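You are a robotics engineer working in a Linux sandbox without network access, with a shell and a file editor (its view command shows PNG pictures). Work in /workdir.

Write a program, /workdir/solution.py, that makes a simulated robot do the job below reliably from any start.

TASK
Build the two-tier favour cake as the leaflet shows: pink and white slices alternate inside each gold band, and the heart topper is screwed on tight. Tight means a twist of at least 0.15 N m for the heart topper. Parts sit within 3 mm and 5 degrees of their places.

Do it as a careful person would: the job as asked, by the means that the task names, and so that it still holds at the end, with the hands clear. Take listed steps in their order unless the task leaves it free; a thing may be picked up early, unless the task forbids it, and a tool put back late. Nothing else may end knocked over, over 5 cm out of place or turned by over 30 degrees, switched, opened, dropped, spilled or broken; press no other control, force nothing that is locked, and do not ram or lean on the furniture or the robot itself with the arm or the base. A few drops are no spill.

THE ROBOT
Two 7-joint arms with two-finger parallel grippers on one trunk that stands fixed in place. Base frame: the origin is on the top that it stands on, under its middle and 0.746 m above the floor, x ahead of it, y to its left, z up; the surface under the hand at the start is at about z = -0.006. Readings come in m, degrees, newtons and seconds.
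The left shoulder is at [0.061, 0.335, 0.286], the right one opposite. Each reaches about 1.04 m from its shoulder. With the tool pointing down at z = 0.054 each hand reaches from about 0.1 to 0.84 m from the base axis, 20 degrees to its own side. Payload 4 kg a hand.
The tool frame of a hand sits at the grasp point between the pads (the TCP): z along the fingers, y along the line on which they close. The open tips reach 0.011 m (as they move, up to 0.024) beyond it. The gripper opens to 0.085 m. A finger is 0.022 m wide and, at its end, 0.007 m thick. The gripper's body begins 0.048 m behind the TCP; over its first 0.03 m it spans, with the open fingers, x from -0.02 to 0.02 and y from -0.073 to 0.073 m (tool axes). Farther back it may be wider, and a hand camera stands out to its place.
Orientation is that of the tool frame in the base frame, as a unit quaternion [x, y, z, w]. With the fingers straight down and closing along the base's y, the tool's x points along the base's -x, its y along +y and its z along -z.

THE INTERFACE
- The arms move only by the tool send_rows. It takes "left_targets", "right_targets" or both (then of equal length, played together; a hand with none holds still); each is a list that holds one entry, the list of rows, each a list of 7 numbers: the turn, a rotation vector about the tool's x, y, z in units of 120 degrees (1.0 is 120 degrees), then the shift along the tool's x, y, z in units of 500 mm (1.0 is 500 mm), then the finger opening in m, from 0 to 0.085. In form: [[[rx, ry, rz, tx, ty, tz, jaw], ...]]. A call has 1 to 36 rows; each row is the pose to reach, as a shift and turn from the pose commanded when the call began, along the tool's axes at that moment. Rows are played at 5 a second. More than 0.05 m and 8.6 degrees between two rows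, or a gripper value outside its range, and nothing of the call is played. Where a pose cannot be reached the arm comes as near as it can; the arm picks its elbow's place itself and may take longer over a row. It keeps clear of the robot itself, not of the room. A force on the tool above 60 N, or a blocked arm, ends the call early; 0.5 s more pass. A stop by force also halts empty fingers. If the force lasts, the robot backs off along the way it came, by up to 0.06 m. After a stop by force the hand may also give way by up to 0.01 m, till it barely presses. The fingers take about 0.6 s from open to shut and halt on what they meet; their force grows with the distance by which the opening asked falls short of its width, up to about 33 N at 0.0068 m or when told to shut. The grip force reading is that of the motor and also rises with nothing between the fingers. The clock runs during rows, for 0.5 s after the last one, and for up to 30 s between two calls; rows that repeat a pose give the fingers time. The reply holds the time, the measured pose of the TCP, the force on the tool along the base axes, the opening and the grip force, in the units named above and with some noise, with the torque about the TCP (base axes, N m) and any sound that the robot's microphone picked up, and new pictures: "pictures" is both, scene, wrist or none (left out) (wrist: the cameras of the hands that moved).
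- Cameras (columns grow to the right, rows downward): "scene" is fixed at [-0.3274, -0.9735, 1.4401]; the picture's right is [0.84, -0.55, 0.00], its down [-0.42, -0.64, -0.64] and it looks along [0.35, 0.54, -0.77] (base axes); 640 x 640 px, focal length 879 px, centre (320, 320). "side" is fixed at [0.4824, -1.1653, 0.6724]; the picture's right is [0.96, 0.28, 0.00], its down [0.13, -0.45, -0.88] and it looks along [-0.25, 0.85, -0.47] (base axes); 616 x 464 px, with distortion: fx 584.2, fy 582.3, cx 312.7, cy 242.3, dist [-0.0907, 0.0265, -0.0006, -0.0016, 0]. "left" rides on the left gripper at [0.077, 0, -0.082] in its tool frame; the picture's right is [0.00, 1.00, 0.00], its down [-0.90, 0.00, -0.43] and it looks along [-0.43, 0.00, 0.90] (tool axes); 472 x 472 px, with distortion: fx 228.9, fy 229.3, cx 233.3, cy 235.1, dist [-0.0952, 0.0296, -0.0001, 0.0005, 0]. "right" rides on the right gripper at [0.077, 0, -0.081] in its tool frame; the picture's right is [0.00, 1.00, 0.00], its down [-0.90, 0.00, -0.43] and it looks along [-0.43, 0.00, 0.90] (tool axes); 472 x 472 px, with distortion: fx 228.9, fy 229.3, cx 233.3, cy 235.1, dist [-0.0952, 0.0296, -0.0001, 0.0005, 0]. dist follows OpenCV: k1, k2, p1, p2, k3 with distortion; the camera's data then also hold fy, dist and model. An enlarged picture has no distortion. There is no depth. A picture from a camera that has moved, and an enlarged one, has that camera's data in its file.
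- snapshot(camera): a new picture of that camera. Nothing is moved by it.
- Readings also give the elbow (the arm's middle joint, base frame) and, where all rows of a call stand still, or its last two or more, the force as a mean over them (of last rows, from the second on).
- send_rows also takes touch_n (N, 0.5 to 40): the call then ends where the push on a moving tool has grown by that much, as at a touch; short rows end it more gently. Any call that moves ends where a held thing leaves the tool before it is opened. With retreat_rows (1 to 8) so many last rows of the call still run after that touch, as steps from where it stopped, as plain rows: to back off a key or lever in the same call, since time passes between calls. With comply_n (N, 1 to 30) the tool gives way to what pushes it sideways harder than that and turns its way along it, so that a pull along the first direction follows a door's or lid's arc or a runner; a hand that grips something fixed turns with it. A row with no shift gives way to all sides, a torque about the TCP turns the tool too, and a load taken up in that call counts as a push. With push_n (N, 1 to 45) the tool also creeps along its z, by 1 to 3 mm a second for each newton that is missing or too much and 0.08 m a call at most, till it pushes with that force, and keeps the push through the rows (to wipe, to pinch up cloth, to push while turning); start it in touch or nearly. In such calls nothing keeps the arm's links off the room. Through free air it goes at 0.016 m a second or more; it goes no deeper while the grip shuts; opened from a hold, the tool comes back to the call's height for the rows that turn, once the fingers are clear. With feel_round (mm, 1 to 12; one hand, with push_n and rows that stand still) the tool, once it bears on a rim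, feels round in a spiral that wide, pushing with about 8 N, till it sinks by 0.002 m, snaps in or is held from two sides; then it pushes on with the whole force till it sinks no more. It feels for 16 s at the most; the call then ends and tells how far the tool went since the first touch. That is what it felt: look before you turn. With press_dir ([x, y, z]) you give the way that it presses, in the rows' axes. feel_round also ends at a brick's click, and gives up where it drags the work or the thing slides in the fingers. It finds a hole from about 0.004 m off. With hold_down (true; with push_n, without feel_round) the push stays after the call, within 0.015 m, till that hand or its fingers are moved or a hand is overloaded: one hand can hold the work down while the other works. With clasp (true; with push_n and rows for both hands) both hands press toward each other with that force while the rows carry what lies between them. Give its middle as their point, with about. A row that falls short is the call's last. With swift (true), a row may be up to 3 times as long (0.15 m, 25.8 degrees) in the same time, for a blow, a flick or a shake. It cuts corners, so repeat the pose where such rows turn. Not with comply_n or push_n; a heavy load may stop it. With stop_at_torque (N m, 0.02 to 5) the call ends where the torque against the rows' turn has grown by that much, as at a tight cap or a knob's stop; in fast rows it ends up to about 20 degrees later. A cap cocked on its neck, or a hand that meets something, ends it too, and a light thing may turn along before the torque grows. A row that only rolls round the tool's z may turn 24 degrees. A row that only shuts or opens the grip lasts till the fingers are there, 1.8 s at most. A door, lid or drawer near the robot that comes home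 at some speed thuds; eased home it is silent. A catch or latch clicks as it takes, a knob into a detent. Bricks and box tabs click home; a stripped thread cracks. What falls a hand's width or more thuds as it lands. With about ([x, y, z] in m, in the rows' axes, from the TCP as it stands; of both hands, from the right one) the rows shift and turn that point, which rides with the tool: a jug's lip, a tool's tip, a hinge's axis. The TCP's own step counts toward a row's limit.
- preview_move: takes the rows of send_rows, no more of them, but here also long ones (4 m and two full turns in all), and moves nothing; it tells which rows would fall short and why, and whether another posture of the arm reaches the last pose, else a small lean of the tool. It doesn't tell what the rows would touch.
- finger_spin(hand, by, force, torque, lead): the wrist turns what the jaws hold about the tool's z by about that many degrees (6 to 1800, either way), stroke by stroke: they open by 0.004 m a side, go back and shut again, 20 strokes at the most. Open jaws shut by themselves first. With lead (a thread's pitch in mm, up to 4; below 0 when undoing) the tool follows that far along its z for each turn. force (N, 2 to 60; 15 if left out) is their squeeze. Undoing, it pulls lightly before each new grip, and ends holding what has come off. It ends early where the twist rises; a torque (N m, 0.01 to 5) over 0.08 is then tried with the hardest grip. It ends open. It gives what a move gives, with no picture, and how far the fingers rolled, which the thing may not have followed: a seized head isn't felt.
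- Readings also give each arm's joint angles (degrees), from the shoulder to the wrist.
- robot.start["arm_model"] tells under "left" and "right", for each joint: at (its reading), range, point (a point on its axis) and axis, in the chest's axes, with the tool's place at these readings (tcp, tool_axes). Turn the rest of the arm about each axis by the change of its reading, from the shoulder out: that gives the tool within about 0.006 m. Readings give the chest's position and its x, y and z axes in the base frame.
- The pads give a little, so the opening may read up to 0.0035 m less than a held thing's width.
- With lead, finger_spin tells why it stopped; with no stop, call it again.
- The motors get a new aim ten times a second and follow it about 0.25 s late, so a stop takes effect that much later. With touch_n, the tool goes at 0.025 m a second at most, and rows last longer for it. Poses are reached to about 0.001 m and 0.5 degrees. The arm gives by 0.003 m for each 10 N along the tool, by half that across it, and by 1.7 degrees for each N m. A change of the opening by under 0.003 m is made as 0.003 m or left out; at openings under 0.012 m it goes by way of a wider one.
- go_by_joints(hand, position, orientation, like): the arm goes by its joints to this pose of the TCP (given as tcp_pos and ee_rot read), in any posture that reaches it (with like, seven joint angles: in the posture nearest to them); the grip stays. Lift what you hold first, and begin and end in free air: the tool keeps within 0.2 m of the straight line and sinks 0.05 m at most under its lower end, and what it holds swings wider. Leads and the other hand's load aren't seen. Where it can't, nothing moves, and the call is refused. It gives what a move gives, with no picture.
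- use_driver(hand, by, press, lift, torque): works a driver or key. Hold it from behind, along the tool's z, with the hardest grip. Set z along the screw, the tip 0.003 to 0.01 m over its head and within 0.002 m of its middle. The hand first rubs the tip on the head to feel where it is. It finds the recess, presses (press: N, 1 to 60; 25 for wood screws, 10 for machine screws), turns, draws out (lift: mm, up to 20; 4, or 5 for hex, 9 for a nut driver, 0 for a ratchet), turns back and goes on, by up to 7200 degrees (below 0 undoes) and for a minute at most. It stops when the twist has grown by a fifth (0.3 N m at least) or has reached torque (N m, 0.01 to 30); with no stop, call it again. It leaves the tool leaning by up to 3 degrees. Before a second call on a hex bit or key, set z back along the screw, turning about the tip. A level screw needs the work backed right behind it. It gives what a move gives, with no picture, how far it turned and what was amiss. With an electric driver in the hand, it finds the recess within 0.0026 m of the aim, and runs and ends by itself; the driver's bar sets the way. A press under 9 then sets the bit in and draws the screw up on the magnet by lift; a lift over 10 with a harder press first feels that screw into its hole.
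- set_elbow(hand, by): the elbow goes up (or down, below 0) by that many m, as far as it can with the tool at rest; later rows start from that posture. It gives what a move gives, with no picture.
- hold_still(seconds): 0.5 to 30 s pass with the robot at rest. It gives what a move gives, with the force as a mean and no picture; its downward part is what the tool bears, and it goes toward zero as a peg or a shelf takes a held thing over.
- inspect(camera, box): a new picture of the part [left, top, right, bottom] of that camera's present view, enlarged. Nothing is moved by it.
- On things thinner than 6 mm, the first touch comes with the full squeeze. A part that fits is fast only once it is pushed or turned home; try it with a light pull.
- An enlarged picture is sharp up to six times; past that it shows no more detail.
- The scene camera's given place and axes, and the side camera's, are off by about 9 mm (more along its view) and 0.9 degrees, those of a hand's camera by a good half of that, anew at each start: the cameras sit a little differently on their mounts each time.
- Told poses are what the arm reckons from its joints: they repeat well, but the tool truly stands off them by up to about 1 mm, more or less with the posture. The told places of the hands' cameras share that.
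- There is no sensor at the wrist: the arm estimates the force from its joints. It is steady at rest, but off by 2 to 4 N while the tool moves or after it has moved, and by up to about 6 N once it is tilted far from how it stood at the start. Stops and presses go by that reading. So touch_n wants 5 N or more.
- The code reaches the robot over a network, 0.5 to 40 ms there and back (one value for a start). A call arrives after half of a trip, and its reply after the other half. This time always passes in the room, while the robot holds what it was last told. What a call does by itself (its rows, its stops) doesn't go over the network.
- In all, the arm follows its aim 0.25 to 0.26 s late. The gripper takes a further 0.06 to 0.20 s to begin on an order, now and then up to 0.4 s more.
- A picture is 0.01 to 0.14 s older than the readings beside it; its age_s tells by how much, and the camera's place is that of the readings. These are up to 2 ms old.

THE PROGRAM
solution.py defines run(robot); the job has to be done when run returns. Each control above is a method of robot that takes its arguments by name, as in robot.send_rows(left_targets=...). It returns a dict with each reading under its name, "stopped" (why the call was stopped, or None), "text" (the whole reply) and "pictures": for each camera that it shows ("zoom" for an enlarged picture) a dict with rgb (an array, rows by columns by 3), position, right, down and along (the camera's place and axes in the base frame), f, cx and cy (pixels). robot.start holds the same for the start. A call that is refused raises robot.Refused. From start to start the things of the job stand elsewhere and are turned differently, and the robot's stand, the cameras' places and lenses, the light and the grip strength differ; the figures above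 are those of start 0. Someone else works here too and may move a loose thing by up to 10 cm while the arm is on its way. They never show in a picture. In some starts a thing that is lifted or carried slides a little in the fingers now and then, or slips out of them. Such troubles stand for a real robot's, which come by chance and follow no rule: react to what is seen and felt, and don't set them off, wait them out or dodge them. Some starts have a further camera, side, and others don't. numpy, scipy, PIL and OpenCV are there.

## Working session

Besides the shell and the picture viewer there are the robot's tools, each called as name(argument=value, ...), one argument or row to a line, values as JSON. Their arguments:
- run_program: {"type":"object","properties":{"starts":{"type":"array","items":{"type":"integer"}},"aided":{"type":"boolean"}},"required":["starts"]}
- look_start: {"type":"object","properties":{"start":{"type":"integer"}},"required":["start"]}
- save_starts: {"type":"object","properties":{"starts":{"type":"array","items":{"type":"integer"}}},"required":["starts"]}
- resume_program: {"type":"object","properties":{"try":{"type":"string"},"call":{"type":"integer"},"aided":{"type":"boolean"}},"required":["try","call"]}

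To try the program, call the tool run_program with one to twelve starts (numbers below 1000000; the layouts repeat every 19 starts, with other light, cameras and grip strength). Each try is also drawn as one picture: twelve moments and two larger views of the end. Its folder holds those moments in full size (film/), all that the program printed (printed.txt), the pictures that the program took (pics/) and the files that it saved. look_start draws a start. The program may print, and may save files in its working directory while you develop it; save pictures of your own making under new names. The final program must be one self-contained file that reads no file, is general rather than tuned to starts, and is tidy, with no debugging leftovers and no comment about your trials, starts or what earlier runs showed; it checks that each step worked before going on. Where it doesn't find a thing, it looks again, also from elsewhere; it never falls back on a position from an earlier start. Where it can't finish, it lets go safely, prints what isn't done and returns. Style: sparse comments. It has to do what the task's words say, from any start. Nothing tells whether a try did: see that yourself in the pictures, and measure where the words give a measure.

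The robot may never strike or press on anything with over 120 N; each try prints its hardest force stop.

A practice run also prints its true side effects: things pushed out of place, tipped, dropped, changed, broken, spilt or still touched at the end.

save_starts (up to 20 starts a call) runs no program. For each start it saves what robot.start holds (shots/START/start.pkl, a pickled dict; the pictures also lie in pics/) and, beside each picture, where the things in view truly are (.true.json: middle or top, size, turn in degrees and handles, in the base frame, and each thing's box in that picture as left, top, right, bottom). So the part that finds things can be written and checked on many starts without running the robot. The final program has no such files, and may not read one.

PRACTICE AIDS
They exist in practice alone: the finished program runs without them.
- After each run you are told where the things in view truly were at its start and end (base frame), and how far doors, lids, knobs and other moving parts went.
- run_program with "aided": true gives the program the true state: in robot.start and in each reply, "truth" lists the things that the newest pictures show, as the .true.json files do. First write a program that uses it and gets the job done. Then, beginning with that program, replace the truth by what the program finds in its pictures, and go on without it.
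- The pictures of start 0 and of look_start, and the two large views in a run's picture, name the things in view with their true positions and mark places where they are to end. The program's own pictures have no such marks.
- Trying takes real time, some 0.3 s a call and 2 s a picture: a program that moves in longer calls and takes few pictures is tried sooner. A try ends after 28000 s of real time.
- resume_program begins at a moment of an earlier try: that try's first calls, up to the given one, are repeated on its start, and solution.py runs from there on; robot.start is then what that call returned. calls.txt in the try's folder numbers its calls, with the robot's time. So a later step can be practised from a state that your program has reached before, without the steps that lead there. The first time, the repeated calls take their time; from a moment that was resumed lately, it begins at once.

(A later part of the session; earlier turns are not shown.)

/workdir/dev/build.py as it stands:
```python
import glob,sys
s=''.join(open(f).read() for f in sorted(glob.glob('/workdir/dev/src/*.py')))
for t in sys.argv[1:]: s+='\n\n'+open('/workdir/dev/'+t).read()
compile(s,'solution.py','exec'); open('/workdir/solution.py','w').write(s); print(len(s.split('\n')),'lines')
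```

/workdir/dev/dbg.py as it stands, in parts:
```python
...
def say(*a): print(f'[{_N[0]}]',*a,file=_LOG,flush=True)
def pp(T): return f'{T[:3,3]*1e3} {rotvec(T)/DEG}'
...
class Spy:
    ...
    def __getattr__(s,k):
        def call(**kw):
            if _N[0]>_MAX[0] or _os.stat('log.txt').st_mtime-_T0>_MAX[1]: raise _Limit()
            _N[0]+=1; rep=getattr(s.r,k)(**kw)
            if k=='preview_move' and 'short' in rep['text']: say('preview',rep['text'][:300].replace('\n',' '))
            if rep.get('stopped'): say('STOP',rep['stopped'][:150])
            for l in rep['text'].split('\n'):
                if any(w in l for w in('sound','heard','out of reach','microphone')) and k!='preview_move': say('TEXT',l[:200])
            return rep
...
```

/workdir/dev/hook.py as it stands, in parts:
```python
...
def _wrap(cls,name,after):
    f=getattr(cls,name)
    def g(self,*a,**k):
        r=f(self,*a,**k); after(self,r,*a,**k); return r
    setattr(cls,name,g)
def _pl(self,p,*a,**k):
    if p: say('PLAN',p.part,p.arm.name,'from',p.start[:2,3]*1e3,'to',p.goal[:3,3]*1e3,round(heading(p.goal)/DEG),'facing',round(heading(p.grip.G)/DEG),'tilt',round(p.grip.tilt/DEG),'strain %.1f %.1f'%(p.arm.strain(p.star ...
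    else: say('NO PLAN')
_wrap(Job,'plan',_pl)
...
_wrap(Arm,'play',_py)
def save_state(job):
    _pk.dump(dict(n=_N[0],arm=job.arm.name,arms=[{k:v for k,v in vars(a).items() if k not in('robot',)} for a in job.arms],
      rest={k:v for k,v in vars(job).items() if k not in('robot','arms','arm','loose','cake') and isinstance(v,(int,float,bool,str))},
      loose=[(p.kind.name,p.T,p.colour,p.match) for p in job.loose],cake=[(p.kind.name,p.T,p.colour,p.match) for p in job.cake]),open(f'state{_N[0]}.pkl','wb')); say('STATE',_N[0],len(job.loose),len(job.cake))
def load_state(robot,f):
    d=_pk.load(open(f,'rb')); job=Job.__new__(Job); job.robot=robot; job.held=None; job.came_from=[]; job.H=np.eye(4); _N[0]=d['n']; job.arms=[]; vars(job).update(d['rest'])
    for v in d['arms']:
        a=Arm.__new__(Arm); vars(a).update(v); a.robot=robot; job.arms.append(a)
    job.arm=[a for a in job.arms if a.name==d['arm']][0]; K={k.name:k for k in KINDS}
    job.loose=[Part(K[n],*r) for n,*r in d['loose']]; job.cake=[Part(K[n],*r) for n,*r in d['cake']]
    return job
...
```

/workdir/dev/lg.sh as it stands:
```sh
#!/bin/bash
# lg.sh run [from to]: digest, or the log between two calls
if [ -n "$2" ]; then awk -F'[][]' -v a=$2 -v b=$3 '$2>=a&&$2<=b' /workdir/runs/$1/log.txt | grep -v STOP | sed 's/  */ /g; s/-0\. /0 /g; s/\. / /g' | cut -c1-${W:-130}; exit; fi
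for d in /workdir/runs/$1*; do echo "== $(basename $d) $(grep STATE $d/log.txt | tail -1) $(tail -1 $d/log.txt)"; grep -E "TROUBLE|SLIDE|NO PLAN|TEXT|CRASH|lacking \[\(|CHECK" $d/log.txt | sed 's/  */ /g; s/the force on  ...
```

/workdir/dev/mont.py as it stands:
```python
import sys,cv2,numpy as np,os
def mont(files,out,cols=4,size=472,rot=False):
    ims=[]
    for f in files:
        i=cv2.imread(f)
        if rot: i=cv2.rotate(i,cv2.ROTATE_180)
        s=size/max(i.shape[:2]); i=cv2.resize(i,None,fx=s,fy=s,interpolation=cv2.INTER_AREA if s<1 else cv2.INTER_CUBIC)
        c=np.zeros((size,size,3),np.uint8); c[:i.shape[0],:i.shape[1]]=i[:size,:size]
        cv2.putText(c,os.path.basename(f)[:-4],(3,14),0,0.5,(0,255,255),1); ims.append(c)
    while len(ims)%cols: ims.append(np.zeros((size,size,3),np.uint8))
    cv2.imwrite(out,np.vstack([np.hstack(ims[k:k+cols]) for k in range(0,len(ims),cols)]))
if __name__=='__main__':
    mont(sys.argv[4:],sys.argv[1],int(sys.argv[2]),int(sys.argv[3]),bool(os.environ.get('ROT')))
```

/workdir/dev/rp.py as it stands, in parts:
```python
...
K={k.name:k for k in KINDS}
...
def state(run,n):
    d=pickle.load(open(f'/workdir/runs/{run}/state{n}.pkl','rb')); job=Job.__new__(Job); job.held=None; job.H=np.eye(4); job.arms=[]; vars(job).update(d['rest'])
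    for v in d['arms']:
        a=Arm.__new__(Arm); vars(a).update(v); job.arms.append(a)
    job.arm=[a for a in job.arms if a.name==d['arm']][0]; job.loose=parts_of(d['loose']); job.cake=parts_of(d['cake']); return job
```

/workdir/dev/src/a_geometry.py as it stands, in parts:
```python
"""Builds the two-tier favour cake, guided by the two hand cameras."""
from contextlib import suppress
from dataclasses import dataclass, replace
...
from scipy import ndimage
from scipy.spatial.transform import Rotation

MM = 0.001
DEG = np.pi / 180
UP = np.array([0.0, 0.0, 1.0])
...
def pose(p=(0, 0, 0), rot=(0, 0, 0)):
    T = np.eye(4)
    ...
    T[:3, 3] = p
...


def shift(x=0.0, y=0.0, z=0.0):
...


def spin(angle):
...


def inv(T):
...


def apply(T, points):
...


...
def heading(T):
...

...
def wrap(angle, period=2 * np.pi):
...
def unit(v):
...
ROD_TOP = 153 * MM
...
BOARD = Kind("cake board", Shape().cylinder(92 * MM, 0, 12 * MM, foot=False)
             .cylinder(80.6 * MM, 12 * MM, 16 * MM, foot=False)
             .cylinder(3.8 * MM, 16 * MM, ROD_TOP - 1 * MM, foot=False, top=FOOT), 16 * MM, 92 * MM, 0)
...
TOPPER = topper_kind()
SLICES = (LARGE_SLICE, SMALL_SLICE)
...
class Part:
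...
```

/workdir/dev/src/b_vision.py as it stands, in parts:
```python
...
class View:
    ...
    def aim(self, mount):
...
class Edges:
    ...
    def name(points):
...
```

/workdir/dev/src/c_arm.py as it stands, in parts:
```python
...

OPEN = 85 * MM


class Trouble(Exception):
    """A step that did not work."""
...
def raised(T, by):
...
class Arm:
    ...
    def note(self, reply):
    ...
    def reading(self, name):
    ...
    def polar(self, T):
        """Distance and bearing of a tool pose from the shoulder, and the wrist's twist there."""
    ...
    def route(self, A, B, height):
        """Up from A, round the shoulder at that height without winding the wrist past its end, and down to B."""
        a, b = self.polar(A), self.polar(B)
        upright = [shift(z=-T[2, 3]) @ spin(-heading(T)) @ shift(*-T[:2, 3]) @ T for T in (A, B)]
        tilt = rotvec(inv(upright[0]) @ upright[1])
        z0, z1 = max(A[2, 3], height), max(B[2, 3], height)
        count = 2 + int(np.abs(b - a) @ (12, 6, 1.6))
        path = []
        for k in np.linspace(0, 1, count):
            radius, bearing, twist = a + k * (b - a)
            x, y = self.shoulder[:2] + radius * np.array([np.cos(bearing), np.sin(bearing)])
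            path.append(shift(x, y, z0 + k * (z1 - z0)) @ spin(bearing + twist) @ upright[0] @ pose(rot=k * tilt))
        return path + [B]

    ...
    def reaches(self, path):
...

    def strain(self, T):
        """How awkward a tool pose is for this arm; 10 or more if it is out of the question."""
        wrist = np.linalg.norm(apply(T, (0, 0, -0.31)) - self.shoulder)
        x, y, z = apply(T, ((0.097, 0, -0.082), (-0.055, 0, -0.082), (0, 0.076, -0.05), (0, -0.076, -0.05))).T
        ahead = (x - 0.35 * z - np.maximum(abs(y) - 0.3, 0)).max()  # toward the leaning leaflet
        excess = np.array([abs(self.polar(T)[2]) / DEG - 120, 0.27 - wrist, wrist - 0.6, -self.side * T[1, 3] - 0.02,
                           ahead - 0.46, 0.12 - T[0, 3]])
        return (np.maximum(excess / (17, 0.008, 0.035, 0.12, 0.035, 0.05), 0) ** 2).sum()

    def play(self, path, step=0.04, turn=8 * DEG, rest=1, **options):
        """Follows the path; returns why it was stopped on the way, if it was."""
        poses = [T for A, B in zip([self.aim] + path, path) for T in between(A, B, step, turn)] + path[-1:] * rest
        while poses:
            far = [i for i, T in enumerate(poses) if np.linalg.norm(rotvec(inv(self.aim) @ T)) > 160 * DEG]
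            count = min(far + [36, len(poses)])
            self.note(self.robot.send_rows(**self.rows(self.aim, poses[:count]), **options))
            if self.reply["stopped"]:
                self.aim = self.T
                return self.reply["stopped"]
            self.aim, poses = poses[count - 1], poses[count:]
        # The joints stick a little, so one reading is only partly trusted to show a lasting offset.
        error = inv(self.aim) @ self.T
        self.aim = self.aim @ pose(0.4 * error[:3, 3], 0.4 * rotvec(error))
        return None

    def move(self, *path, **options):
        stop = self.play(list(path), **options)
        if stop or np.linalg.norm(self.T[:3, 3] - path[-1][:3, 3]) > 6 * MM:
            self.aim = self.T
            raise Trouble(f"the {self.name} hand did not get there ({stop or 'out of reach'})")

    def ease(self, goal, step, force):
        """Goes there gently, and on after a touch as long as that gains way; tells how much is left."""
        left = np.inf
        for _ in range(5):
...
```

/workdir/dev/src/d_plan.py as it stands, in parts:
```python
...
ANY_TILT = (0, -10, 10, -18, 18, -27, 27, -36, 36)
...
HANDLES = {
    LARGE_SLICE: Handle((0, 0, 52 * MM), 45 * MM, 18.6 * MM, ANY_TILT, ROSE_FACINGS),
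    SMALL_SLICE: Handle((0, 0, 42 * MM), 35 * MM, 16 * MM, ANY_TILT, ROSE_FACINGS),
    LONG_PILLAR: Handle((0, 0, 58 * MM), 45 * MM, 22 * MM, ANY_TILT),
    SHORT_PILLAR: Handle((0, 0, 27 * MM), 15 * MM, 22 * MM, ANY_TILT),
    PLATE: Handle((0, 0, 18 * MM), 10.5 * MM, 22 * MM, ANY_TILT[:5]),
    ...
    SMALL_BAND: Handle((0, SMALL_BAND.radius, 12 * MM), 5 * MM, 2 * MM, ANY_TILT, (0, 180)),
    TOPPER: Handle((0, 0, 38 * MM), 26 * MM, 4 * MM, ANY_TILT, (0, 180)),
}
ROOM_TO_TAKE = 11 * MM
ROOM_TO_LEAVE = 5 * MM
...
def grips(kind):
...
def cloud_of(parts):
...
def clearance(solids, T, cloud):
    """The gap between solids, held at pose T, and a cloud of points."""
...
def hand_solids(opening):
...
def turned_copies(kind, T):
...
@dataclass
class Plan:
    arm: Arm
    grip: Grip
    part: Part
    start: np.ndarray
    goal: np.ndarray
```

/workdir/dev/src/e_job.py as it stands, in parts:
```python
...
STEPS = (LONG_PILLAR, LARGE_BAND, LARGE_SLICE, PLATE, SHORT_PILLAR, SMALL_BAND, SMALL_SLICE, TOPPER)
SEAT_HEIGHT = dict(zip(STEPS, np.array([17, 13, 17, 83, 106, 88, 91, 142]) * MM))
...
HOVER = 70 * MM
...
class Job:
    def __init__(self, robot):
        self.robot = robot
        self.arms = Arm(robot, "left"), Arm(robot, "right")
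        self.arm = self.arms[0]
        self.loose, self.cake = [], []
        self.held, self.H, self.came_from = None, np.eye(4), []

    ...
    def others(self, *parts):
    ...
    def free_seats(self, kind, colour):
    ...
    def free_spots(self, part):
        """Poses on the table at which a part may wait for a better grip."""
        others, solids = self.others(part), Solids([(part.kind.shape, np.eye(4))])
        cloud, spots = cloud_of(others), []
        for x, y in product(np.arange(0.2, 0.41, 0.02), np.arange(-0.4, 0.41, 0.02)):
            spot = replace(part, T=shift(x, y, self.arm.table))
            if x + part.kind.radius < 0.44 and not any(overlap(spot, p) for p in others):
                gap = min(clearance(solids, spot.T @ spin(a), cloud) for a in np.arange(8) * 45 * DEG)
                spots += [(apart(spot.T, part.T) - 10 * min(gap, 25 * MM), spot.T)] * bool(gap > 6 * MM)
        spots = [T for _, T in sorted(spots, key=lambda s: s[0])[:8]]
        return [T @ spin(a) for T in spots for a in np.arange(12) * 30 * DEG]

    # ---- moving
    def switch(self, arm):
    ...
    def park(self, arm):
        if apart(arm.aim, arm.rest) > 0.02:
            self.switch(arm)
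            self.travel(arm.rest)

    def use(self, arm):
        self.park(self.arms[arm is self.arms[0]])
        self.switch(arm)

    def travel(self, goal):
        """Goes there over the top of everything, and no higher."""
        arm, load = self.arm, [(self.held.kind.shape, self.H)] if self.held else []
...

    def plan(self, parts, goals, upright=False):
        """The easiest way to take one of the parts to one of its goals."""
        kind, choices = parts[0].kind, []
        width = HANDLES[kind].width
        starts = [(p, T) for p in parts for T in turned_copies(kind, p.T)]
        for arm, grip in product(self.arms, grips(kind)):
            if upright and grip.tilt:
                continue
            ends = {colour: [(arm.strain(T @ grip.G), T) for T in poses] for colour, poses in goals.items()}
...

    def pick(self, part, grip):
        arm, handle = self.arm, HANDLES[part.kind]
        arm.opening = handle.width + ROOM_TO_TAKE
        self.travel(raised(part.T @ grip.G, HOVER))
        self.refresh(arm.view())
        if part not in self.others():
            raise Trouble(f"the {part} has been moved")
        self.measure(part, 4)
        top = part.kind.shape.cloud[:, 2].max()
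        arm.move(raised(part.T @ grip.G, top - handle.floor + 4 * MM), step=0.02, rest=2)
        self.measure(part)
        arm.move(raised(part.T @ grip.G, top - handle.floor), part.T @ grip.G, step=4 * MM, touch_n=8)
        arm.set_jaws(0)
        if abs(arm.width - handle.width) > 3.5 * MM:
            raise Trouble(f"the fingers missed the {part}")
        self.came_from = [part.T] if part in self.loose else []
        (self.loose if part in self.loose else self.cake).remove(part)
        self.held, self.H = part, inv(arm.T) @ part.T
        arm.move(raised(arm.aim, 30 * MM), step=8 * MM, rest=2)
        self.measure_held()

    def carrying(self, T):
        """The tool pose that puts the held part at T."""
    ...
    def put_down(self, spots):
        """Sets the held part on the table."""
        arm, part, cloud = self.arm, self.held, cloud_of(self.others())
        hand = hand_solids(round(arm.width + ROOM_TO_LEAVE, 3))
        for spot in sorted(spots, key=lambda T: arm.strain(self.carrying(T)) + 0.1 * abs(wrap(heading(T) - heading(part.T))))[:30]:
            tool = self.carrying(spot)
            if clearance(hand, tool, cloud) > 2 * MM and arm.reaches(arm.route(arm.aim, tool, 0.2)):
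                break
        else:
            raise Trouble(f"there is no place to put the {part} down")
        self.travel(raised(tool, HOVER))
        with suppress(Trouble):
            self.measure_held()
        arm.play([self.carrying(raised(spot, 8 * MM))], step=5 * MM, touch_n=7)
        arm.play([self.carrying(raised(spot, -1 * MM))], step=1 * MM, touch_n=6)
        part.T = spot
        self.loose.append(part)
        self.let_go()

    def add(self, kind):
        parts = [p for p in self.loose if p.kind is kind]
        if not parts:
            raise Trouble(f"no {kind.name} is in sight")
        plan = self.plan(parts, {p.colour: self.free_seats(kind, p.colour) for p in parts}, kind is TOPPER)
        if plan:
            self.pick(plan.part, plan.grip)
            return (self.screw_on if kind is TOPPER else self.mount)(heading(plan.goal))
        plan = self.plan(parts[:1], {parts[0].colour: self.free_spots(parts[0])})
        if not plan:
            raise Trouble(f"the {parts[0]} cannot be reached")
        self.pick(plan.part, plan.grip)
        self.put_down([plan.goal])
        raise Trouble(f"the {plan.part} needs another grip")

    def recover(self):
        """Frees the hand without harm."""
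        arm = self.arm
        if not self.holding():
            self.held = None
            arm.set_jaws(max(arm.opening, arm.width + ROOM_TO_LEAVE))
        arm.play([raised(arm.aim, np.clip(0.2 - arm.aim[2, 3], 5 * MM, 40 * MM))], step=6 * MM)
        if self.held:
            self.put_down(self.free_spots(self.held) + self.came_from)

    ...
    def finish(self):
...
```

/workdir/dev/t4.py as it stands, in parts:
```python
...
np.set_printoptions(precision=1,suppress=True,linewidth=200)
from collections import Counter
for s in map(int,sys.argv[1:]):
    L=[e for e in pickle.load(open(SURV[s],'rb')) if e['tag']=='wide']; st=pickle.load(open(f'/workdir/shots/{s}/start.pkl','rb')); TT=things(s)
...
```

```bash
cd /workdir/dev; python - <<'E'
c=open('src/c_arm.py').read()
c=c.replace("""            path.append(shift(x, y, z0 + k * (z1 - z0)) @ spin(bearing + twist) @ upright[0] @ pose(rot=k * tilt))
""","""            T = shift(x, y, z0 + k * (z1 - z0)) @ spin(bearing + twist) @ upright[0] @ pose(rot=k * tilt)
            x, y, z = apply(T, WRIST) - self.shoulder
            cramped = TIGHTEST_FOLD ** 2 - x * x - y * y
            path.append(raised(T, max(np.sqrt(cramped) - z, 0) if cramped > 0 else 0))
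""")
c=c.replace("OPEN = 85 * MM\n","OPEN = 85 * MM\nWRIST = (0, 0, -0.31)\nTIGHTEST_FOLD = 0.26  # from wrist to shoulder\n").replace("apply(T, (0, 0, -0.31))","apply(T, WRIST)").replace("0.27 - wrist","TIGHTEST_FOLD + 0.01 - wrist")
open('src/c_arm.py','w').write(c)
d=open('src/d_plan.py').read()
d=d.replace("class Plan:\n","class Plan:\n    cost: float\n"); open('src/d_plan.py','w').write(d)
g=open('src/a_geometry.py').read()
g=g.replace("from contextlib","from collections import Counter\nfrom contextlib").replace("from scipy.spatial","from scipy.optimize import linear_sum_assignment\nfrom scipy.spatial"); open('src/a_geometry.py','w').write(g)
s=open('src/e_job.py').read()
s=s.replace("        self.loose, self.cake = [], []\n","        self.loose, self.cake, self.tried = [], [], Counter()\n")
a=s.index("    def plan(self"); b=s.index("    def pick(self")
s=s[:a]+'''    def options(self, part, goals, limit=10):
        """The ways to take a part to one of the goals that leave the fingers room, easiest first."""
        kind, plans = part.kind, []
        cloud, width = cloud_of(self.others(part)), HANDLES[kind].width
        starts = turned_copies(kind, part.T)
        for arm, grip in product(self.arms, grips(kind)):
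            cost = grip.cost + 0.2 * (arm is not self.arm) + 0.4 * self.tried[arm, grip]
            if cost < limit:
                takes, leaves = ([(arm.strain(T @ grip.G), T) for T in poses] for poses in (starts, goals))
                plans += [Plan(cost + a + b, arm, grip, part, start, goal)
                          for (a, start), (b, goal) in product(takes, leaves) if cost + a + b < limit]
        gaps = {}

        def gap(T, grip, room):
            if (id(T), grip) not in gaps:
                gaps[id(T), grip] = clearance(hand_solids(width + room), T @ grip.G, cloud)
            return gaps[id(T), grip]

        return (p for p in sorted(plans, key=lambda p: p.cost)
                if gap(p.start, p.grip, ROOM_TO_TAKE) > 2 * MM and gap(p.goal, p.grip, ROOM_TO_LEAVE) > 1.5 * MM)

    def effort(self, part, goals, limit=10):
        return next((plan.cost for plan in self.options(part, goals, limit)), 12)

    def plan(self, part, goals):
        """The easiest of these ways that the arm confirms it can reach."""
        beyond = set()
        for plan in self.options(part, goals):
            arm, take, leave = plan.arm, plan.start @ plan.grip.G, plan.goal @ plan.grip.G
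            ends = [(arm, plan.grip, id(T)) for T in (plan.start, plan.goal)]
            if len(beyond) > 20:
                break
            if beyond.isdisjoint(ends):
                self.use(arm)
                there = arm.route(arm.aim, take, take[2, 3] + HOVER)
                if arm.reaches(there + arm.route(take, leave, 0.2)):
                    part.T = shift(*part.T[:3, 3] - plan.start[:3, 3]) @ plan.start
                    return plan
                beyond.add(ends[arm.reaches(there)])
        return None

    def errands(self, parts):
        """Parts with their seats, in the order to try; slices are paired off, the most awkward pair first."""
        kind, pairs = parts[0].kind, []
        for colour in {p.colour for p in parts} if kind in SLICES else ():
            alike, seats = [p for p in parts if p.colour == colour], self.free_seats(kind, colour)
            costs = np.array([[self.effort(part, [seat]) for seat in seats] for part in alike])
            pairs += [(costs[i, j], alike[i], [seats[j]]) for i, j in zip(*linear_sum_assignment(costs ** 2))]
        return ([pair[1:] for pair in sorted(pairs, key=lambda pair: -pair[0])]
                + [(part, self.free_seats(kind, part.colour)) for part in parts])

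'''+s[b:]
a=s.index("        plan = self.plan(parts, {p.colour"); b=s.index("    def recover")
s=s[:a]+'''        for part, seats in self.errands(parts):
            if plan := self.plan(part, seats):
                self.pick(part, plan.grip)
                (self.screw_on if kind is TOPPER else self.mount)(heading(plan.goal))
                self.tried.clear()
                return
        plan = self.plan(parts[0], self.free_spots(parts[0])[:30])
        if not plan:
            raise Trouble(f"the {parts[0]} cannot be reached")
        self.pick(plan.part, plan.grip)
        self.put_down([plan.goal])
        raise Trouble(f"the {plan.part} needs another grip")

'''+s[b:]
s=s.replace("""        arm.opening = handle.width + ROOM_TO_TAKE
""","""        self.tried[arm, grip] += 1
        arm.opening = handle.width + ROOM_TO_TAKE
""")
s=s.replace('''        spots = [T for _, T in sorted(spots, key=lambda s: s[0])[:8]]
        return [T @ spin(a) for T in spots for a in np.arange(12) * 30 * DEG]
''','''        spots = [T @ spin(a) for _, T in sorted(spots, key=lambda s: s[0])[:24:3] for a in np.arange(12) * 30 * DEG]
        if part.kind in SLICES:
            seats = self.free_seats(part.kind, part.colour)
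            spots.sort(key=lambda T: round(self.effort(replace(part, T=T), seats, 1.8), 1))
        return spots
''').replace("may wait for a better grip.","may wait for a better grip, the handiest first.")
s=s.replace("""        for spot in sorted(spots, key=lambda T: arm.strain(self.carrying(T)) + 0.1 * abs(wrap(heading(T) - heading(part.T))))[:30]:
""","""        for _, spot in sorted(enumerate(spots), key=lambda s: arm.strain(self.carrying(s[1])) + 0.02 * s[0])[:30]:
""")
open('src/e_job.py','w').write(s)
d=open('src/d_plan.py').read()
d=d.replace("26 * MM, 4 * MM, ANY_TILT,","26 * MM, 4 * MM, (0,),"); open('src/d_plan.py','w').write(d)
h=open('hook.py').read()
h=h.replace("job.held=None;","job.held=None; job.tried=Counter();").replace("'strain %.1f %.1f'%(p.arm.strain(p.start@p.grip.G),p.arm.strain(p.goal@p.grip.G)),p.arm.reading('joint angles'))","'cost %.1f'%p.cost)").replace("say('NO PLAN')","say('NO PLAN',a[0],a[0].T[:2,3]*1e3)")
open('hook.py','w').write(h)
r=open('rp.py').read().replace("job.held=None;","job.held=None; job.tried=Counter();"); open('rp.py','w').write(r)
E
cat > tp.py <<'E'
"""offline planner check on the surveyed layouts"""
from rp import *
import time,copy
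base=state('016_start1',27)
Arm.reaches=lambda s,p:True; Job.park=lambda s,a:None
for S in map(int,sys.argv[1:]):
    job=state('016_start1',27); d=pickle.load(open(f'cal{S}.pkl','rb')); L=d['parts'] if isinstance(d,dict) else d[-1]
    P=[Part(K[x[0]],[y for y in x if isinstance(y,np.ndarray)][0],[y for y in x[1:] if isinstance(y,str)][0]) for x in L]
    job.cake=[p for p in P if p.kind is BOARD]; job.loose=[p for p in P if p.kind is not BOARD]; out=[]; t=time.time()
    for a in job.arms: a.table=job.cake[0].T[2,3]
    for kind in STEPS:
        while parts:=[p for p in job.loose if p.kind is kind]:
            plan=next((pl for p,s in job.errands(parts) if (pl:=job.plan(p,s))),None)
            if not plan: out.append(f'NONE({kind.name})'); job.loose.remove(parts[0]); continue
            job.loose.remove(plan.part); plan.part.T=plan.goal; job.cake.append(plan.part)
            out.append(f'{plan.arm.name[0]}{plan.cost:.1f}'+(f'({heading(plan.grip.G)/DEG:.0f},{plan.grip.tilt/DEG:.0f})' if plan.cost>1.1 else ''))
        out.append('|')
    print(S,*out,f'{time.time()-t:.0f}s')
E
OMP_NUM_THREADS=1 python tp.py 0 1 2 3 4 5 > /tmp/a.txt & OMP_NUM_THREADS=1 python tp.py 6 7 9 12 13 17; wait; cat /tmp/a.txt
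```

```text
6 r1.2(0,27) | r0.0 | l1.2(160,-10) l0.5 l0.3 l0.3 l0.2 l0.2 l0.0 l0.0 | l0.3 | r2.3(0,-36) | r2.1(0,-36) | r2.1(0,-36) r0.7 l0.7 r0.8 r0.2 | l2.3(180,0) | 3s
7 r1.2(0,27) | r0.0 | l1.4(40,0) l1.2(0,-27) l0.6 l0.3 l0.2 l0.2 l0.0 l0.0 | l0.0 | r1.4(0,-27) | r2.1(0,-36) | r1.2(0,-27) r1.1(0,10) r1.2(-20,18) l0.4 l0.7 r0.4 | | 3s
9 r1.2(0,27) | r0.0 | l1.7(-20,-27) l1.3(40,0) l0.5 l0.5 l0.2 l0.2 l0.2 l0.0 | l0.0 | r0.5 | r2.1(0,-36) | r1.2(0,-27) l0.6 r0.8 r0.6 l0.4 r0.5 | l2.5(180,0) | 3s
12 r1.2(0,-27) | r0.0 | l1.5(0,-27) l0.9 l0.7 r0.5 l0.7 l0.5 l0.3 r0.2 | r0.2 | r0.3 | r2.1(0,-36) | r1.6(20,-27) r1.4(40,0) r0.5 r0.2 r0.2 r0.2 | | 3s
13 r1.2(0,-27) | r0.0 | l1.8(-20,-27) l1.2(0,-27) l0.9 l0.8 l0.2 l0.2 l0.2 l0.0 | l0.0 | r0.2 | r2.1(0,-36) | r1.8(-20,-27) l1.2(0,-10) r1.1 r0.2 r0.2 r0.2 | | 3s
17 r2.0(0,-27) | r0.1 | l1.8(20,-27) l1.4(160,-10) l1.2(0,-27) l0.9 l0.2 l0.2 l0.2 l0.0 | l0.0 | l1.4(0,0) | l2.1(180,36) | l1.8(0,0) r1.4(0,-10) l1.0 l0.4 l0.3 l0.2 | | 3s
0 r1.2(0,-27) | r0.0 | l2.3(0,-36) l1.1 l0.9 l0.5 l0.4 l0.2 l0.1 l0.1 | l0.0 | r2.3(0,-36) | r2.1(0,-36) | r2.1(0,-36) r1.7(-20,18) r0.8 r0.2 r0.2 r0.2 | | 3s
1 r1.2(0,-27) | r0.0 | l1.7(-20,-27) l0.9 l0.8 l0.6 l0.4 l0.4 l0.2 l0.1 | l0.1 | r0.4 | r2.1(0,-36) | r1.5(20,-27) r1.4(40,0) r0.4 r0.2 r0.2 r0.2 | | 3s
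2 r1.2(0,27) | r0.0 | l1.3(40,0) l0.6 l0.5 l0.5 l0.3 l0.2 l0.2 l0.0 | l0.1 | r0.2 | r2.1(0,-36) | r1.5(20,-27) r0.7 r0.5 r0.3 r0.3 r0.2 | | 3s
3 r1.3(0,27) | r0.0 | l1.5(-160,0) l1.2(0,-27) l1.2(0,-27) l0.3 l0.3 l0.2 l0.2 l0.0 | l0.4 | r2.4(0,-36) | r2.1(0,-36) | l1.3(0,0) r1.0 r0.5 l0.5 r0.6 r0.4 | | 3s
4 r1.2(0,-27) | r0.0 | r3.1(0,0) l1.5(-20,-18) r1.1(0,0) l1.3(0,0) r0.7 l0.7 l0.3 r0.3 | r0.0 | r0.0 | r2.1(0,-36) | r1.5(-160,0) r1.2(0,-27) r0.5 r0.2 r0.2 r0.2 | | 3s
5 r1.2(0,-27) | r0.0 | r1.6(0,0) l1.1 l0.7 l0.5 r0.5 l0.6 r0.4 l0.3 | r0.2 | r0.2 | r2.1(0,-36) | r1.5(-20,27) r1.2(0,-27) r1.2(40,0) r0.5 r0.2 r0.2 | | 3s
```

```bash
cd /workdir/dev; python - <<'E'
d=open('src/d_plan.py').read()
d=d.replace("26 * MM, 4 * MM, (0,),","26 * MM, 4 * MM, ANY_TILT,"); open('src/d_plan.py','w').write(d)
s=open('src/e_job.py').read()
s=s.replace("""        starts = turned_copies(kind, part.T)
""","""        starts = turned_copies(kind, part.T)
        to_screw = kind is TOPPER and goals[0][2, 3] > ROD_TOP / 2
""").replace("            if cost < limit:","            if cost < limit and not (to_screw and grip.tilt):")
open('src/e_job.py','w').write(s)
E
python build.py dbg.py hook.py
```

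```text
1386 lines
```

run_program(
  starts=[3,6,9],
)

```text
start 3: the program ran to its end; ended at 356 s after 317 calls; force stops 0; side effects: none; picture: runs/017_start3/film.png
truly, at the start (base frame, m): cake board middle [0.279, 0.075, 0.068], turned -100.0 degrees; long white pillar middle [0.335, -0.258, 0.024], turned -107.0 degrees; large gold band middle [0.389, -0.15, 0.001], turned -98.0 degrees; silver tier plate middle [0.468, 0.167, 0.002], turned -98.0 degrees; short pink pillar middle [0.137, -0.254, 0.009], turned -127.0 degrees; small gold band middle [0.382, -0.165, 0.0], turned -106.0 degrees; large pink cake slice middle [0.127, 0.204, 0.02], turned -101.0 degrees; large white cake slice middle [0.269, 0.423, 0.02], turned -68.0 degrees; large pink cake slice middle [0.202, 0.32, 0.02], turned -132.0 degrees; large white cake slice middle [0.319, 0.219, 0.02], turned -86.0 degrees; large pink cake slice middle [0.377, 0.417, 0.02], turned -92.0 degrees; large white cake slice middle [0.335, 0.314, 0.02], turned -74.0 degrees; large pink cake slice middle [0.45, 0.296, 0.02], turned -84.0 degrees; large white cake slice middle [0.495, 0.376, 0.02], turned -94.0 degrees; small pink cake slice middle [0.077, -0.102, 0.015], turned -102.0 degrees; small white cake slice middle [0.092, 0.028, 0.015], turned -104.0 degrees
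truly, at the end (base frame, m): cake board middle [0.28, 0.076, 0.068], turned -100.0 degrees; long white pillar middle [0.28, 0.077, 0.041], turned -121.0 degrees; large gold band middle [0.26, -0.32, 0.001], turned 41.0 degrees; silver tier plate middle [0.468, 0.167, 0.002], turned -98.0 degrees; short pink pillar middle [0.137, -0.254, 0.009], turned -127.0 degrees; small gold band middle [0.381, -0.165, 0.0], turned -106.0 degrees; large pink cake slice middle [0.127, 0.204, 0.02], turned -101.0 degrees; large white cake slice middle [0.269, 0.423, 0.02], turned -68.0 degrees; large pink cake slice middle [0.202, 0.32, 0.02], turned -132.0 degrees; large white cake slice middle [0.319, 0.219, 0.02], turned -86.0 degrees; large pink cake slice middle [0.377, 0.417, 0.02], turned -92.0 degrees; large white cake slice middle [0.335, 0.314, 0.02], turned -74.0 degrees; large pink cake slice middle [0.45, 0.296, 0.02], turned -84.0 degrees; large white cake slice middle [0.495, 0.376, 0.02], turned -94.0 degrees; small pink cake slice middle [0.077, -0.102, 0.015], turned -102.0 degrees; small white cake slice middle [0.092, 0.028, 0.015], turned -104.0 degrees
the gold large band needs another grip

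start 6: the program ran to its end; ended at 267 s after 444 calls; force stops 0; side effects: pack pink is still touched; picture: runs/017_start6/film.png
truly, at the start (base frame, m): cake board middle [0.286, 0.047, 0.073], turned -100.0 degrees; long white pillar middle [0.287, -0.355, 0.03], turned -65.0 degrees; large gold band middle [0.379, -0.188, 0.007], turned -100.0 degrees; silver tier plate middle [0.472, 0.103, 0.008], turned -102.0 degrees; short pink pillar middle [0.154, -0.339, 0.015], turned -76.0 degrees; small gold band middle [0.363, -0.204, 0.006], turned -92.0 degrees; large pink cake slice middle [0.22, 0.202, 0.026], turned -102.0 degrees; large white cake slice middle [0.188, 0.419, 0.026], turned -77.0 degrees; large pink cake slice middle [0.263, 0.314, 0.026], turned -100.0 degrees; large white cake slice middle [0.36, 0.186, 0.026], turned -105.0 degrees; large pink cake slice middle [0.385, 0.395, 0.026], turned -67.0 degrees; large white cake slice middle [0.348, 0.274, 0.026], turned -102.0 degrees; large pink cake slice middle [0.448, 0.259, 0.026], turned -109.0 degrees; large white cake slice middle [0.496, 0.348, 0.026], turned -126.0 degrees; small pink cake slice middle [0.185, -0.154, 0.021], turned -101.0 degrees; small white cake slice middle [0.098, 0.037, 0.021], turned -64.0 degrees
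truly, at the end (base frame, m): cake board middle [0.287, 0.048, 0.073], turned -100.0 degrees; long white pillar middle [0.286, 0.048, 0.047], turned -66.0 degrees; large gold band middle [0.341, -0.38, 0.007], turned 48.0 degrees; silver tier plate middle [0.472, 0.103, 0.008], turned -102.0 degrees; short pink pillar middle [0.154, -0.339, 0.015], turned -76.0 degrees; small gold band middle [0.363, -0.204, 0.006], turned -92.0 degrees; large pink cake slice middle [0.22, 0.202, 0.026], turned -102.0 degrees; large white cake slice middle [0.188, 0.419, 0.026], turned -77.0 degrees; large pink cake slice middle [0.263, 0.314, 0.026], turned -100.0 degrees; large white cake slice middle [0.36, 0.186, 0.026], turned -105.0 degrees; large pink cake slice middle [0.385, 0.395, 0.026], turned -67.0 degrees; large white cake slice middle [0.348, 0.274, 0.026], turned -102.0 degrees; large pink cake slice middle [0.448, 0.259, 0.026], turned -109.0 degrees; large white cake slice middle [0.496, 0.348, 0.026], turned -126.0 degrees; small pink cake slice middle [0.185, -0.154, 0.021], turned -101.0 degrees; small white cake slice middle [0.098, 0.037, 0.021], turned -64.0 degrees
the right hand did not get there (out of reach)

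start 9: the program ran to its end; ended at 291 s after 424 calls; force stops 0; side effects: none; picture: runs/017_start9/film.png
truly, at the start (base frame, m): cake board middle [0.26, 0.06, 0.073], turned -95.0 degrees; long white pillar middle [0.357, -0.286, 0.03], turned -109.0 degrees; large gold band middle [0.396, -0.157, 0.007], turned -94.0 degrees; silver tier plate middle [0.439, 0.062, 0.008], turned -94.0 degrees; short pink pillar middle [0.298, -0.341, 0.015], turned -98.0 degrees; small gold band middle [0.383, -0.173, 0.006], turned -101.0 degrees; large pink cake slice middle [0.112, 0.168, 0.026], turned -76.0 degrees; large white cake slice middle [0.177, 0.436, 0.026], turned -69.0 degrees; large pink cake slice middle [0.221, 0.244, 0.026], turned -72.0 degrees; large white cake slice middle [0.426, 0.199, 0.026], turned -106.0 degrees; large pink cake slice middle [0.306, 0.426, 0.026], turned -86.0 degrees; large white cake slice middle [0.291, 0.338, 0.026], turned -88.0 degrees; large pink cake slice middle [0.426, 0.283, 0.026], turned -96.0 degrees; large white cake slice middle [0.395, 0.401, 0.026], turned -101.0 degrees; small pink cake slice middle [0.134, -0.126, 0.021], turned -99.0 degrees; small white cake slice middle [0.106, 0.025, 0.021], turned -67.0 degrees
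truly, at the end (base frame, m): cake board middle [0.262, 0.059, 0.073], turned -95.0 degrees; long white pillar middle [0.261, 0.059, 0.047], turned -65.0 degrees; large gold band middle [0.34, -0.36, 0.007], turned -47.0 degrees; silver tier plate middle [0.439, 0.062, 0.008], turned -94.0 degrees; short pink pillar middle [0.298, -0.341, 0.015], turned -98.0 degrees; small gold band middle [0.383, -0.173, 0.006], turned -101.0 degrees; large pink cake slice middle [0.112, 0.168, 0.026], turned -76.0 degrees; large white cake slice middle [0.177, 0.436, 0.026], turned -69.0 degrees; large pink cake slice middle [0.221, 0.244, 0.026], turned -72.0 degrees; large white cake slice middle [0.426, 0.199, 0.026], turned -106.0 degrees; large pink cake slice middle [0.306, 0.426, 0.026], turned -86.0 degrees; large white cake slice middle [0.291, 0.338, 0.026], turned -88.0 degrees; large pink cake slice middle [0.426, 0.283, 0.026], turned -96.0 degrees; large white cake slice middle [0.395, 0.401, 0.026], turned -101.0 degrees; small pink cake slice middle [0.134, -0.126, 0.021], turned -99.0 degrees; small white cake slice middle [0.106, 0.025, 0.021], turned -67.0 degrees
the gold large band needs another grip
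```

```bash
cd /workdir/dev; W=260 ./lg.sh 017_start3 50 62 | head; W=200 ./lg.sh 017_start6 50 60 | grep prev | head -3; grep -v preview ../runs/017_start6/log.txt | tail -12 | cut -c1-200; grep preview ../runs/017_start*/log.txt | grep -o '(row [0-9]*: [a-z 0-9]*' | sed 's/(row [0-9]*: //' | sort | uniq -c
```

```text
[50] TROUBLE the right hand did not get there (out of reach)
[51] jaws 32.6 32.4 0.1 [-0.3 0.3 -1.3]
[53] preview right hand would fall short: row 3, 4, 5, 6, 11, 12, 13, 14, 15, 16 (row 3: joint 1 at its end (1 is at the shoulder); short by 0.034 m and 16.0 degrees; another posture of the arm reaches the last pose)
[54] preview right hand would fall short: row 3, 4, 5, 6 (row 3: joint 1 at its end (1 is at the shoulder); short by 0.034 m and 16.0 degrees; another posture of the arm reaches the last pose)
[55] preview right hand would fall short: row 3, 4, 5, 10, 11, 12, 13, 14, 15 (row 3: joint 1 at its end (1 is at the shoulder); short by 0.017 m and 7.0 degrees; another posture of the arm reaches the last pose)
[56] preview right hand would fall short: row 3, 4, 5 (row 3: joint 1 at its end (1 is at the shoulder); short by 0.017 m and 7.0 degrees; another posture of the arm reaches the last pose)
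[57] preview right hand would fall short: row 10, 11, 12, 13, 14 (row 10: joint 1 at its end (1 is at the shoulder); short by 0.009 m and 6.0 degrees; another posture of the arm reaches the last pose)
[59] preview right hand would fall short: row 11, 12, 13, 14 (row 11: joint 1 at its end (1 is at the shoulder); short by 0.027 m and 23.0 degrees; another posture of the arm reaches the last pose)
[61] preview right hand would fall short: row 11, 12, 13, 14, 15 (row 11: joint 1 at its end (1 is at the shoulder); short by 0.004 m and 3.0 degrees; another posture of the arm reaches the last pose)
[53] preview right hand would fall short: row 11, 12, 13, 14, 15 (row 11: joint 1 at its end (1 is at the shoulder); short by 0.004 m and 2.0 degrees; another posture of the arm reaches the last pose)
[55] preview right hand would fall short: row 13, 14, 15, 16 (row 13: joint 1 at its end (1 is at the shoulder); short by 0.026 m and 20.0 degrees; another posture of the arm reaches the last pose)
[57] preview right hand would fall short: row 13, 14, 15, 16 (row 13: joint 1 at its end (1 is at the shoulder); short by 0.003 m and 2.0 degrees; another posture of the arm reaches the last pose)
[348] TROUBLE the right hand did not get there (out of reach)
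[349]   jaws 19.3 19.7 0.2 [ 1.2 -0.2 -1.9]
[392] NO PLAN gold large band [ 341.  -379.7]
[393] PLAN gold large band right from [ 341.  -379.7] to [ 340.  -380.    -3.5] -150 facing 180 tilt 10 cost 0.2
[394] TROUBLE the right hand did not get there (out of reach)
[395]   jaws 17.7 18.1 0.0 [ 2.4 -0.4  1. ]
[438] NO PLAN gold large band [ 341.  -379.7]
[439] PLAN gold large band right from [ 341.  -379.7] to [ 340.  -380.    -3.5] 0 facing 0 tilt 0 cost 0.4
[443]   measure gold large band at [ 341.3 -380.1   -3.2] d [ 0.3 -0.4  0.5] [0. 0. 0.] m 0.99 s 0.74
[444] TROUBLE the right hand did not get there (out of reach)
[444] END
[444] real 340 cpu 36
    351 joint 1 at its end 
```

```bash
cd /workdir/dev; python - <<'E'
import pickle,glob,numpy as np
np.set_printoptions(precision=3,suppress=True,linewidth=200)
d=pickle.load(open('/workdir/shots/6/start.pkl','rb'))
for h in('left','right'):
    m=d['arm_model'][h]; print(h,m['at'],m['range'])
print(np.array(m['point']),np.array(m['axis']),m['tcp'])
for r in ('017_start3','017_start6','017_start9','016_start1'):
  for f in sorted(glob.glob(f'/workdir/runs/{r}/state*.pkl'),key=lambda f:int(f.split('state')[1][:-4]))[:4]:
    s=pickle.load(open(f,'rb')); a=[a for a in s['arms'] if a['name']==s['arm']][0]; print(r,s['n'],a['reply']['left_joint angles'],a['reply']['right_joint angles'])
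for S in range(19):
    d=pickle.load(open(f'/workdir/shots/{S}/start.pkl','rb')); print(S,np.round(d['left_joint angles'][:3]),np.round(d['right_joint angles'][:3]),end='; ')
E
python mont.py /tmp/m.png 2 600 $(ls ../runs/017_start6/film/* | tail -2)
```

```text
left [-16.89, 28.72, -45.33, 91.17, 21.45, 69.12, 147.29] [[-175.0, 175.0], [-126.0, 126.0], [-175.0, 175.0], [2.0, 145.0], [-175.0, 175.0], [-117.0, 117.0], [-175.0, 175.0]]
right [-0.96, 20.9, -37.24, 92.05, 13.17, 71.48, 141.36] [[-175.0, 175.0], [-126.0, 126.0], [-175.0, 175.0], [2.0, 145.0], [-175.0, 175.0], [-117.0, 117.0], [-175.0, 175.0]]
[[ 0.06  -0.33  -0.128]
 [ 0.06  -0.335  0.   ]
 [ 0.135 -0.343  0.197]
 [ 0.206 -0.339  0.395]
 [ 0.357 -0.21   0.33 ]
 [ 0.435 -0.148  0.296]
 [ 0.435 -0.147  0.129]] [[ 0.     0.     1.   ]
 [ 0.017  1.     0.   ]
 [-0.357  0.006 -0.934]
 [-0.552  0.805  0.216]
 [-0.741 -0.593  0.317]
 [-0.625  0.781 -0.   ]
 [-0.    -0.     1.   ]] [0.4355, -0.1474, -0.0134]
017_start3 27 [-90.1, 20.7, -61.6, 94.1, 18.6, 76.3, 25.8] [47.8, 8.5, 7.3, 108.5, 12.3, 71.2, -125.4]
017_start6 27 [-78.1, 15.1, -41.9, 94.6, 10.4, 74.2, 34.1] [49.6, 8.5, 9.3, 108.4, 12.0, 71.3, -125.0]
017_start6 52 [-78.0, 15.0, -41.9, 94.6, 10.3, 74.2, 34.1] [171.0, -54.9, 92.4, 126.8, 75.2, 43.7, -29.1]
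017_start9 27 [-61.9, 12.2, -20.6, 95.0, 4.4, 73.6, 40.4] [50.2, 8.6, 9.8, 108.5, 12.2, 71.3, -125.3]
016_start1 27 [-34.0, 10.9, 13.6, 95.7, -2.6, 73.8, 48.3] [59.5, 8.5, 20.7, 108.9, 10.7, 70.7, -123.3]
016_start1 53 [-34.0, 10.9, 13.6, 95.7, -2.6, 73.8, 48.3] [33.6, 34.6, -4.1, 98.4, -14.6, 69.4, -29.6]
016_start1 73 [-34.0, 10.9, 13.6, 95.7, -2.6, 73.8, 48.3] [51.8, 28.0, -14.6, 116.2, 11.4, 37.0, -29.6]
016_start1 94 [-34.0, 10.9, 13.6, 95.7, -2.6, 73.8, 48.3] [43.9, 24.4, -0.1, 109.7, 0.4, 45.7, -44.2]
0 [ 12.  36. -27.] [-54.  40. -94.]; 1 [40. 22. -7.] [18. 28. 52.]; 2 [-13.  27. -40.] [-17.  19. -54.]; 3 [-32.  25. -78.] [ -4.  21. -40.]; 4 [49. 23.  4.] [-33.  22.  11.]; 5 [55. 23.  9.] [ 1. 19. 40.]; 6 [-17.  29. -45.] [ -1.  21. -37.]; 7 [-29.  32. -62.] [-27.  30. -64.]; 8 [49. 23.  1.] [16. 13. 52.]; 9 [  1.  16. -30.] [ -1.  20. -36.]; 10 [43. 23. -4.] [47. 24. 86.]; 11 [37. 44.  0.] [-10.  12.  28.]; 12 [40. 23. -7.] [29. 20. 64.]; 13 [  0.  33. -53.] [-36.  33. -76.]; 14 [34. 43. -6.] [ 1. 35. 42.]; 15 [ 16.  28. -26.] [35. 27. 67.]; 16 [-37.  25. -65.] [39. 19. -6.]; 17 [-58.  31. -85.] [39. 20. -6.]; 18 [-42.  35. -76.] [-11.  20. -47.]; 
```

View /tmp/m.png

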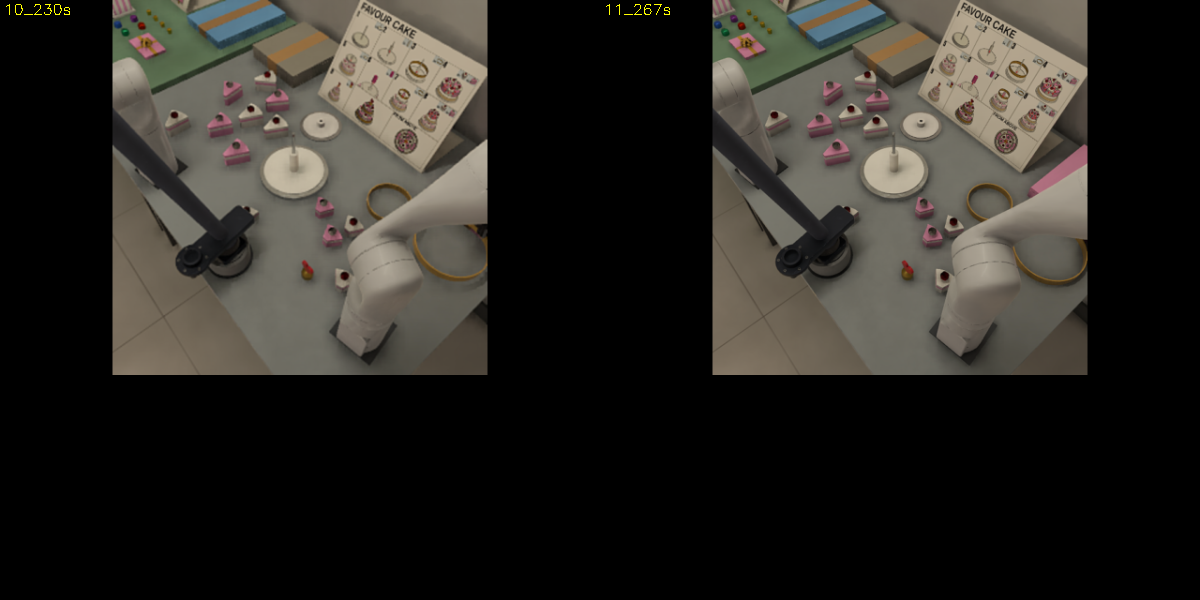

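```bash
cd /workdir/dev; python - <<'E'
c=open('src/c_arm.py').read()
c=c.replace("TIGHTEST_FOLD = 0.26","UPPER_ARM = 0.421\nREST_JOINTS = [-55, 12, -10, 95, 0, 73, 45]\nTIGHTEST_FOLD = 0.26")
a=c.index("    def strain"); b=c.index("    def play")
c=c[:a]+'''    def strain(self, T):
        """How awkward a tool pose is for this arm; 10 or more if it is out of the question."""
        wrist = apply(T, WRIST) - self.shoulder
        x, y, z = apply(T, ((0.097, 0, -0.082), (-0.055, 0, -0.082), (0, 0.076, -0.05), (0, -0.076, -0.05))).T
        excess = [(abs(self.polar(T)[2]) / DEG - 120) / 17,
                  (TIGHTEST_FOLD + 0.01 - np.linalg.norm(wrist)) / 0.008,
                  (np.linalg.norm(wrist) - 0.6) / 0.035,
                  (0.39 - np.linalg.norm(wrist - UPPER_ARM * UP)) / 0.04,  # an upright upper arm may flip over
                  (-self.side * T[1, 3] - 0.02) / 0.12,
                  ((x - 0.35 * z - np.maximum(abs(y) - 0.3, 0)).max() - 0.46) / 0.035,  # the leaflet stands ahead
                  (0.12 - T[0, 3]) / 0.05]
        return (np.maximum(excess, 0) ** 2).sum()

    def swivel(self):
        """How far the elbow stands out of the upright plane through shoulder and wrist."""
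        across = unit(np.cross(UP, apply(self.T, WRIST) - self.shoulder))
        return abs((self.reading("elbow") - self.shoulder) @ across)

    def flipped(self):
        return abs(self.reading("joint angles")[0] + self.side * self.polar(self.T)[1] / DEG) > 100

    def lift_elbow(self):
        with suppress(self.robot.Refused):
            self.note(self.robot.set_elbow(hand=self.name, by=0.3))
            self.aim = self.T

    def unwind(self):
        """Goes to rest in the plain posture."""
        with suppress(self.robot.Refused):
            self.note(self.robot.go_by_joints(hand=self.name, position=self.rest[:3, 3].tolist(), like=REST_JOINTS,
                                              orientation=Rotation.from_matrix(self.rest[:3, :3]).as_quat().tolist()))
            self.aim = self.T

'''+c[b:]
open('src/c_arm.py','w').write(c)
s=open('src/e_job.py').read()
s=s.replace("""                takes, leaves = ([(arm.strain(T @ grip.G), T) for T in poses] for poses in (starts, goals))
""","""                takes = [(arm.strain(T @ grip.G), T) for T in starts]
                leaves = [(max(arm.strain(raised(T @ grip.G, z)) for z in (0, lift)), T) for T in goals]
""").replace("""        to_screw =""","""        lift = HOVER if kind in SLICES else ROD_TOP + 15 * MM - SEAT_HEIGHT[kind]
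        to_screw =""")
s=s.replace('''        self.switch(arm)

    def travel''','''        self.switch(arm)
        if arm.flipped():
            arm.play([raised(arm.aim, arm.rest[2, 3] - arm.aim[2, 3])])
            arm.play(arm.route(arm.aim, arm.rest, arm.rest[2, 3]))
            arm.unwind()
        elif arm.swivel() > 0.1:
            arm.lift_elbow()

    def travel''')
s=s.replace("""            if beyond.isdisjoint(ends):
                self.use(arm)
""","""            if beyond.isdisjoint(ends):
                if arm is not self.arm or not beyond:
                    self.use(arm)
""").replace("            arm.play([raised(arm.aim, arm.rest[2, 3] - arm.aim[2, 3])])\n","")
open('src/e_job.py','w').write(s)
h=open('hook.py').read()
h=h.replace("def save_state","_wrap(Arm,'unwind',lambda s,r:say('  UNWIND',s.reading('joint angles'),s.T[:3,3]*1e3))\n_le=Arm.lift_elbow\ndef _le2(s):\n    j,T=s.reading('joint angles'),s.T; _le(s); say('  elbow',j.round(),s.reading('joint angles').round(),pp(inv(T)@s.T))\nArm.lift_elbow=_le2\ndef save_state")
open('hook.py','w').write(h)
d=open('dbg.py').read()
d=d.replace("_N[0]+=1; rep=getattr(s.r,k)(**kw)","_N[0]+=1\n            try: rep=getattr(s.r,k)(**kw)\n            except s.Refused as e: say('TEXT refused',k,e); raise")
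open('dbg.py','w').write(d)
E
cat > x.py <<'E'
def _run(robot):
    job=load_state(robot,'/workdir/runs/017_start6/state52.pkl'); job.finish()
E
python build.py dbg.py hook.py x.py; sed -n 50,53p ../runs/017_start6/calls.txt; OMP_NUM_THREADS=1 python tp.py 6 3
```

```text
1431 lines
50 120.1 s send_rows
51 121.6 s send_rows
52 121.6 s inspect
53 121.7 s preview_move
6 r1.2(0,27) | r0.0 | l1.2(160,-10) l0.5 l0.3 l0.3 l0.2 l0.2 l0.0 l0.0 | l0.3 | r2.3(0,-36) | r2.1(0,-36) | r2.1(0,-36) r0.7 l0.7 r0.8 r0.2 | l2.3(180,0) | 6s
3 r1.3(0,27) | r0.0 | l1.7(-160,0) l1.2(0,-27) l1.2(0,-27) l0.3 l0.3 l0.2 l0.2 l0.0 | l0.4 | r2.4(0,-36) | r2.1(0,-36) | l1.3(0,0) r1.0 l0.5 r0.9 r0.4 r0.4 | | 6s
```

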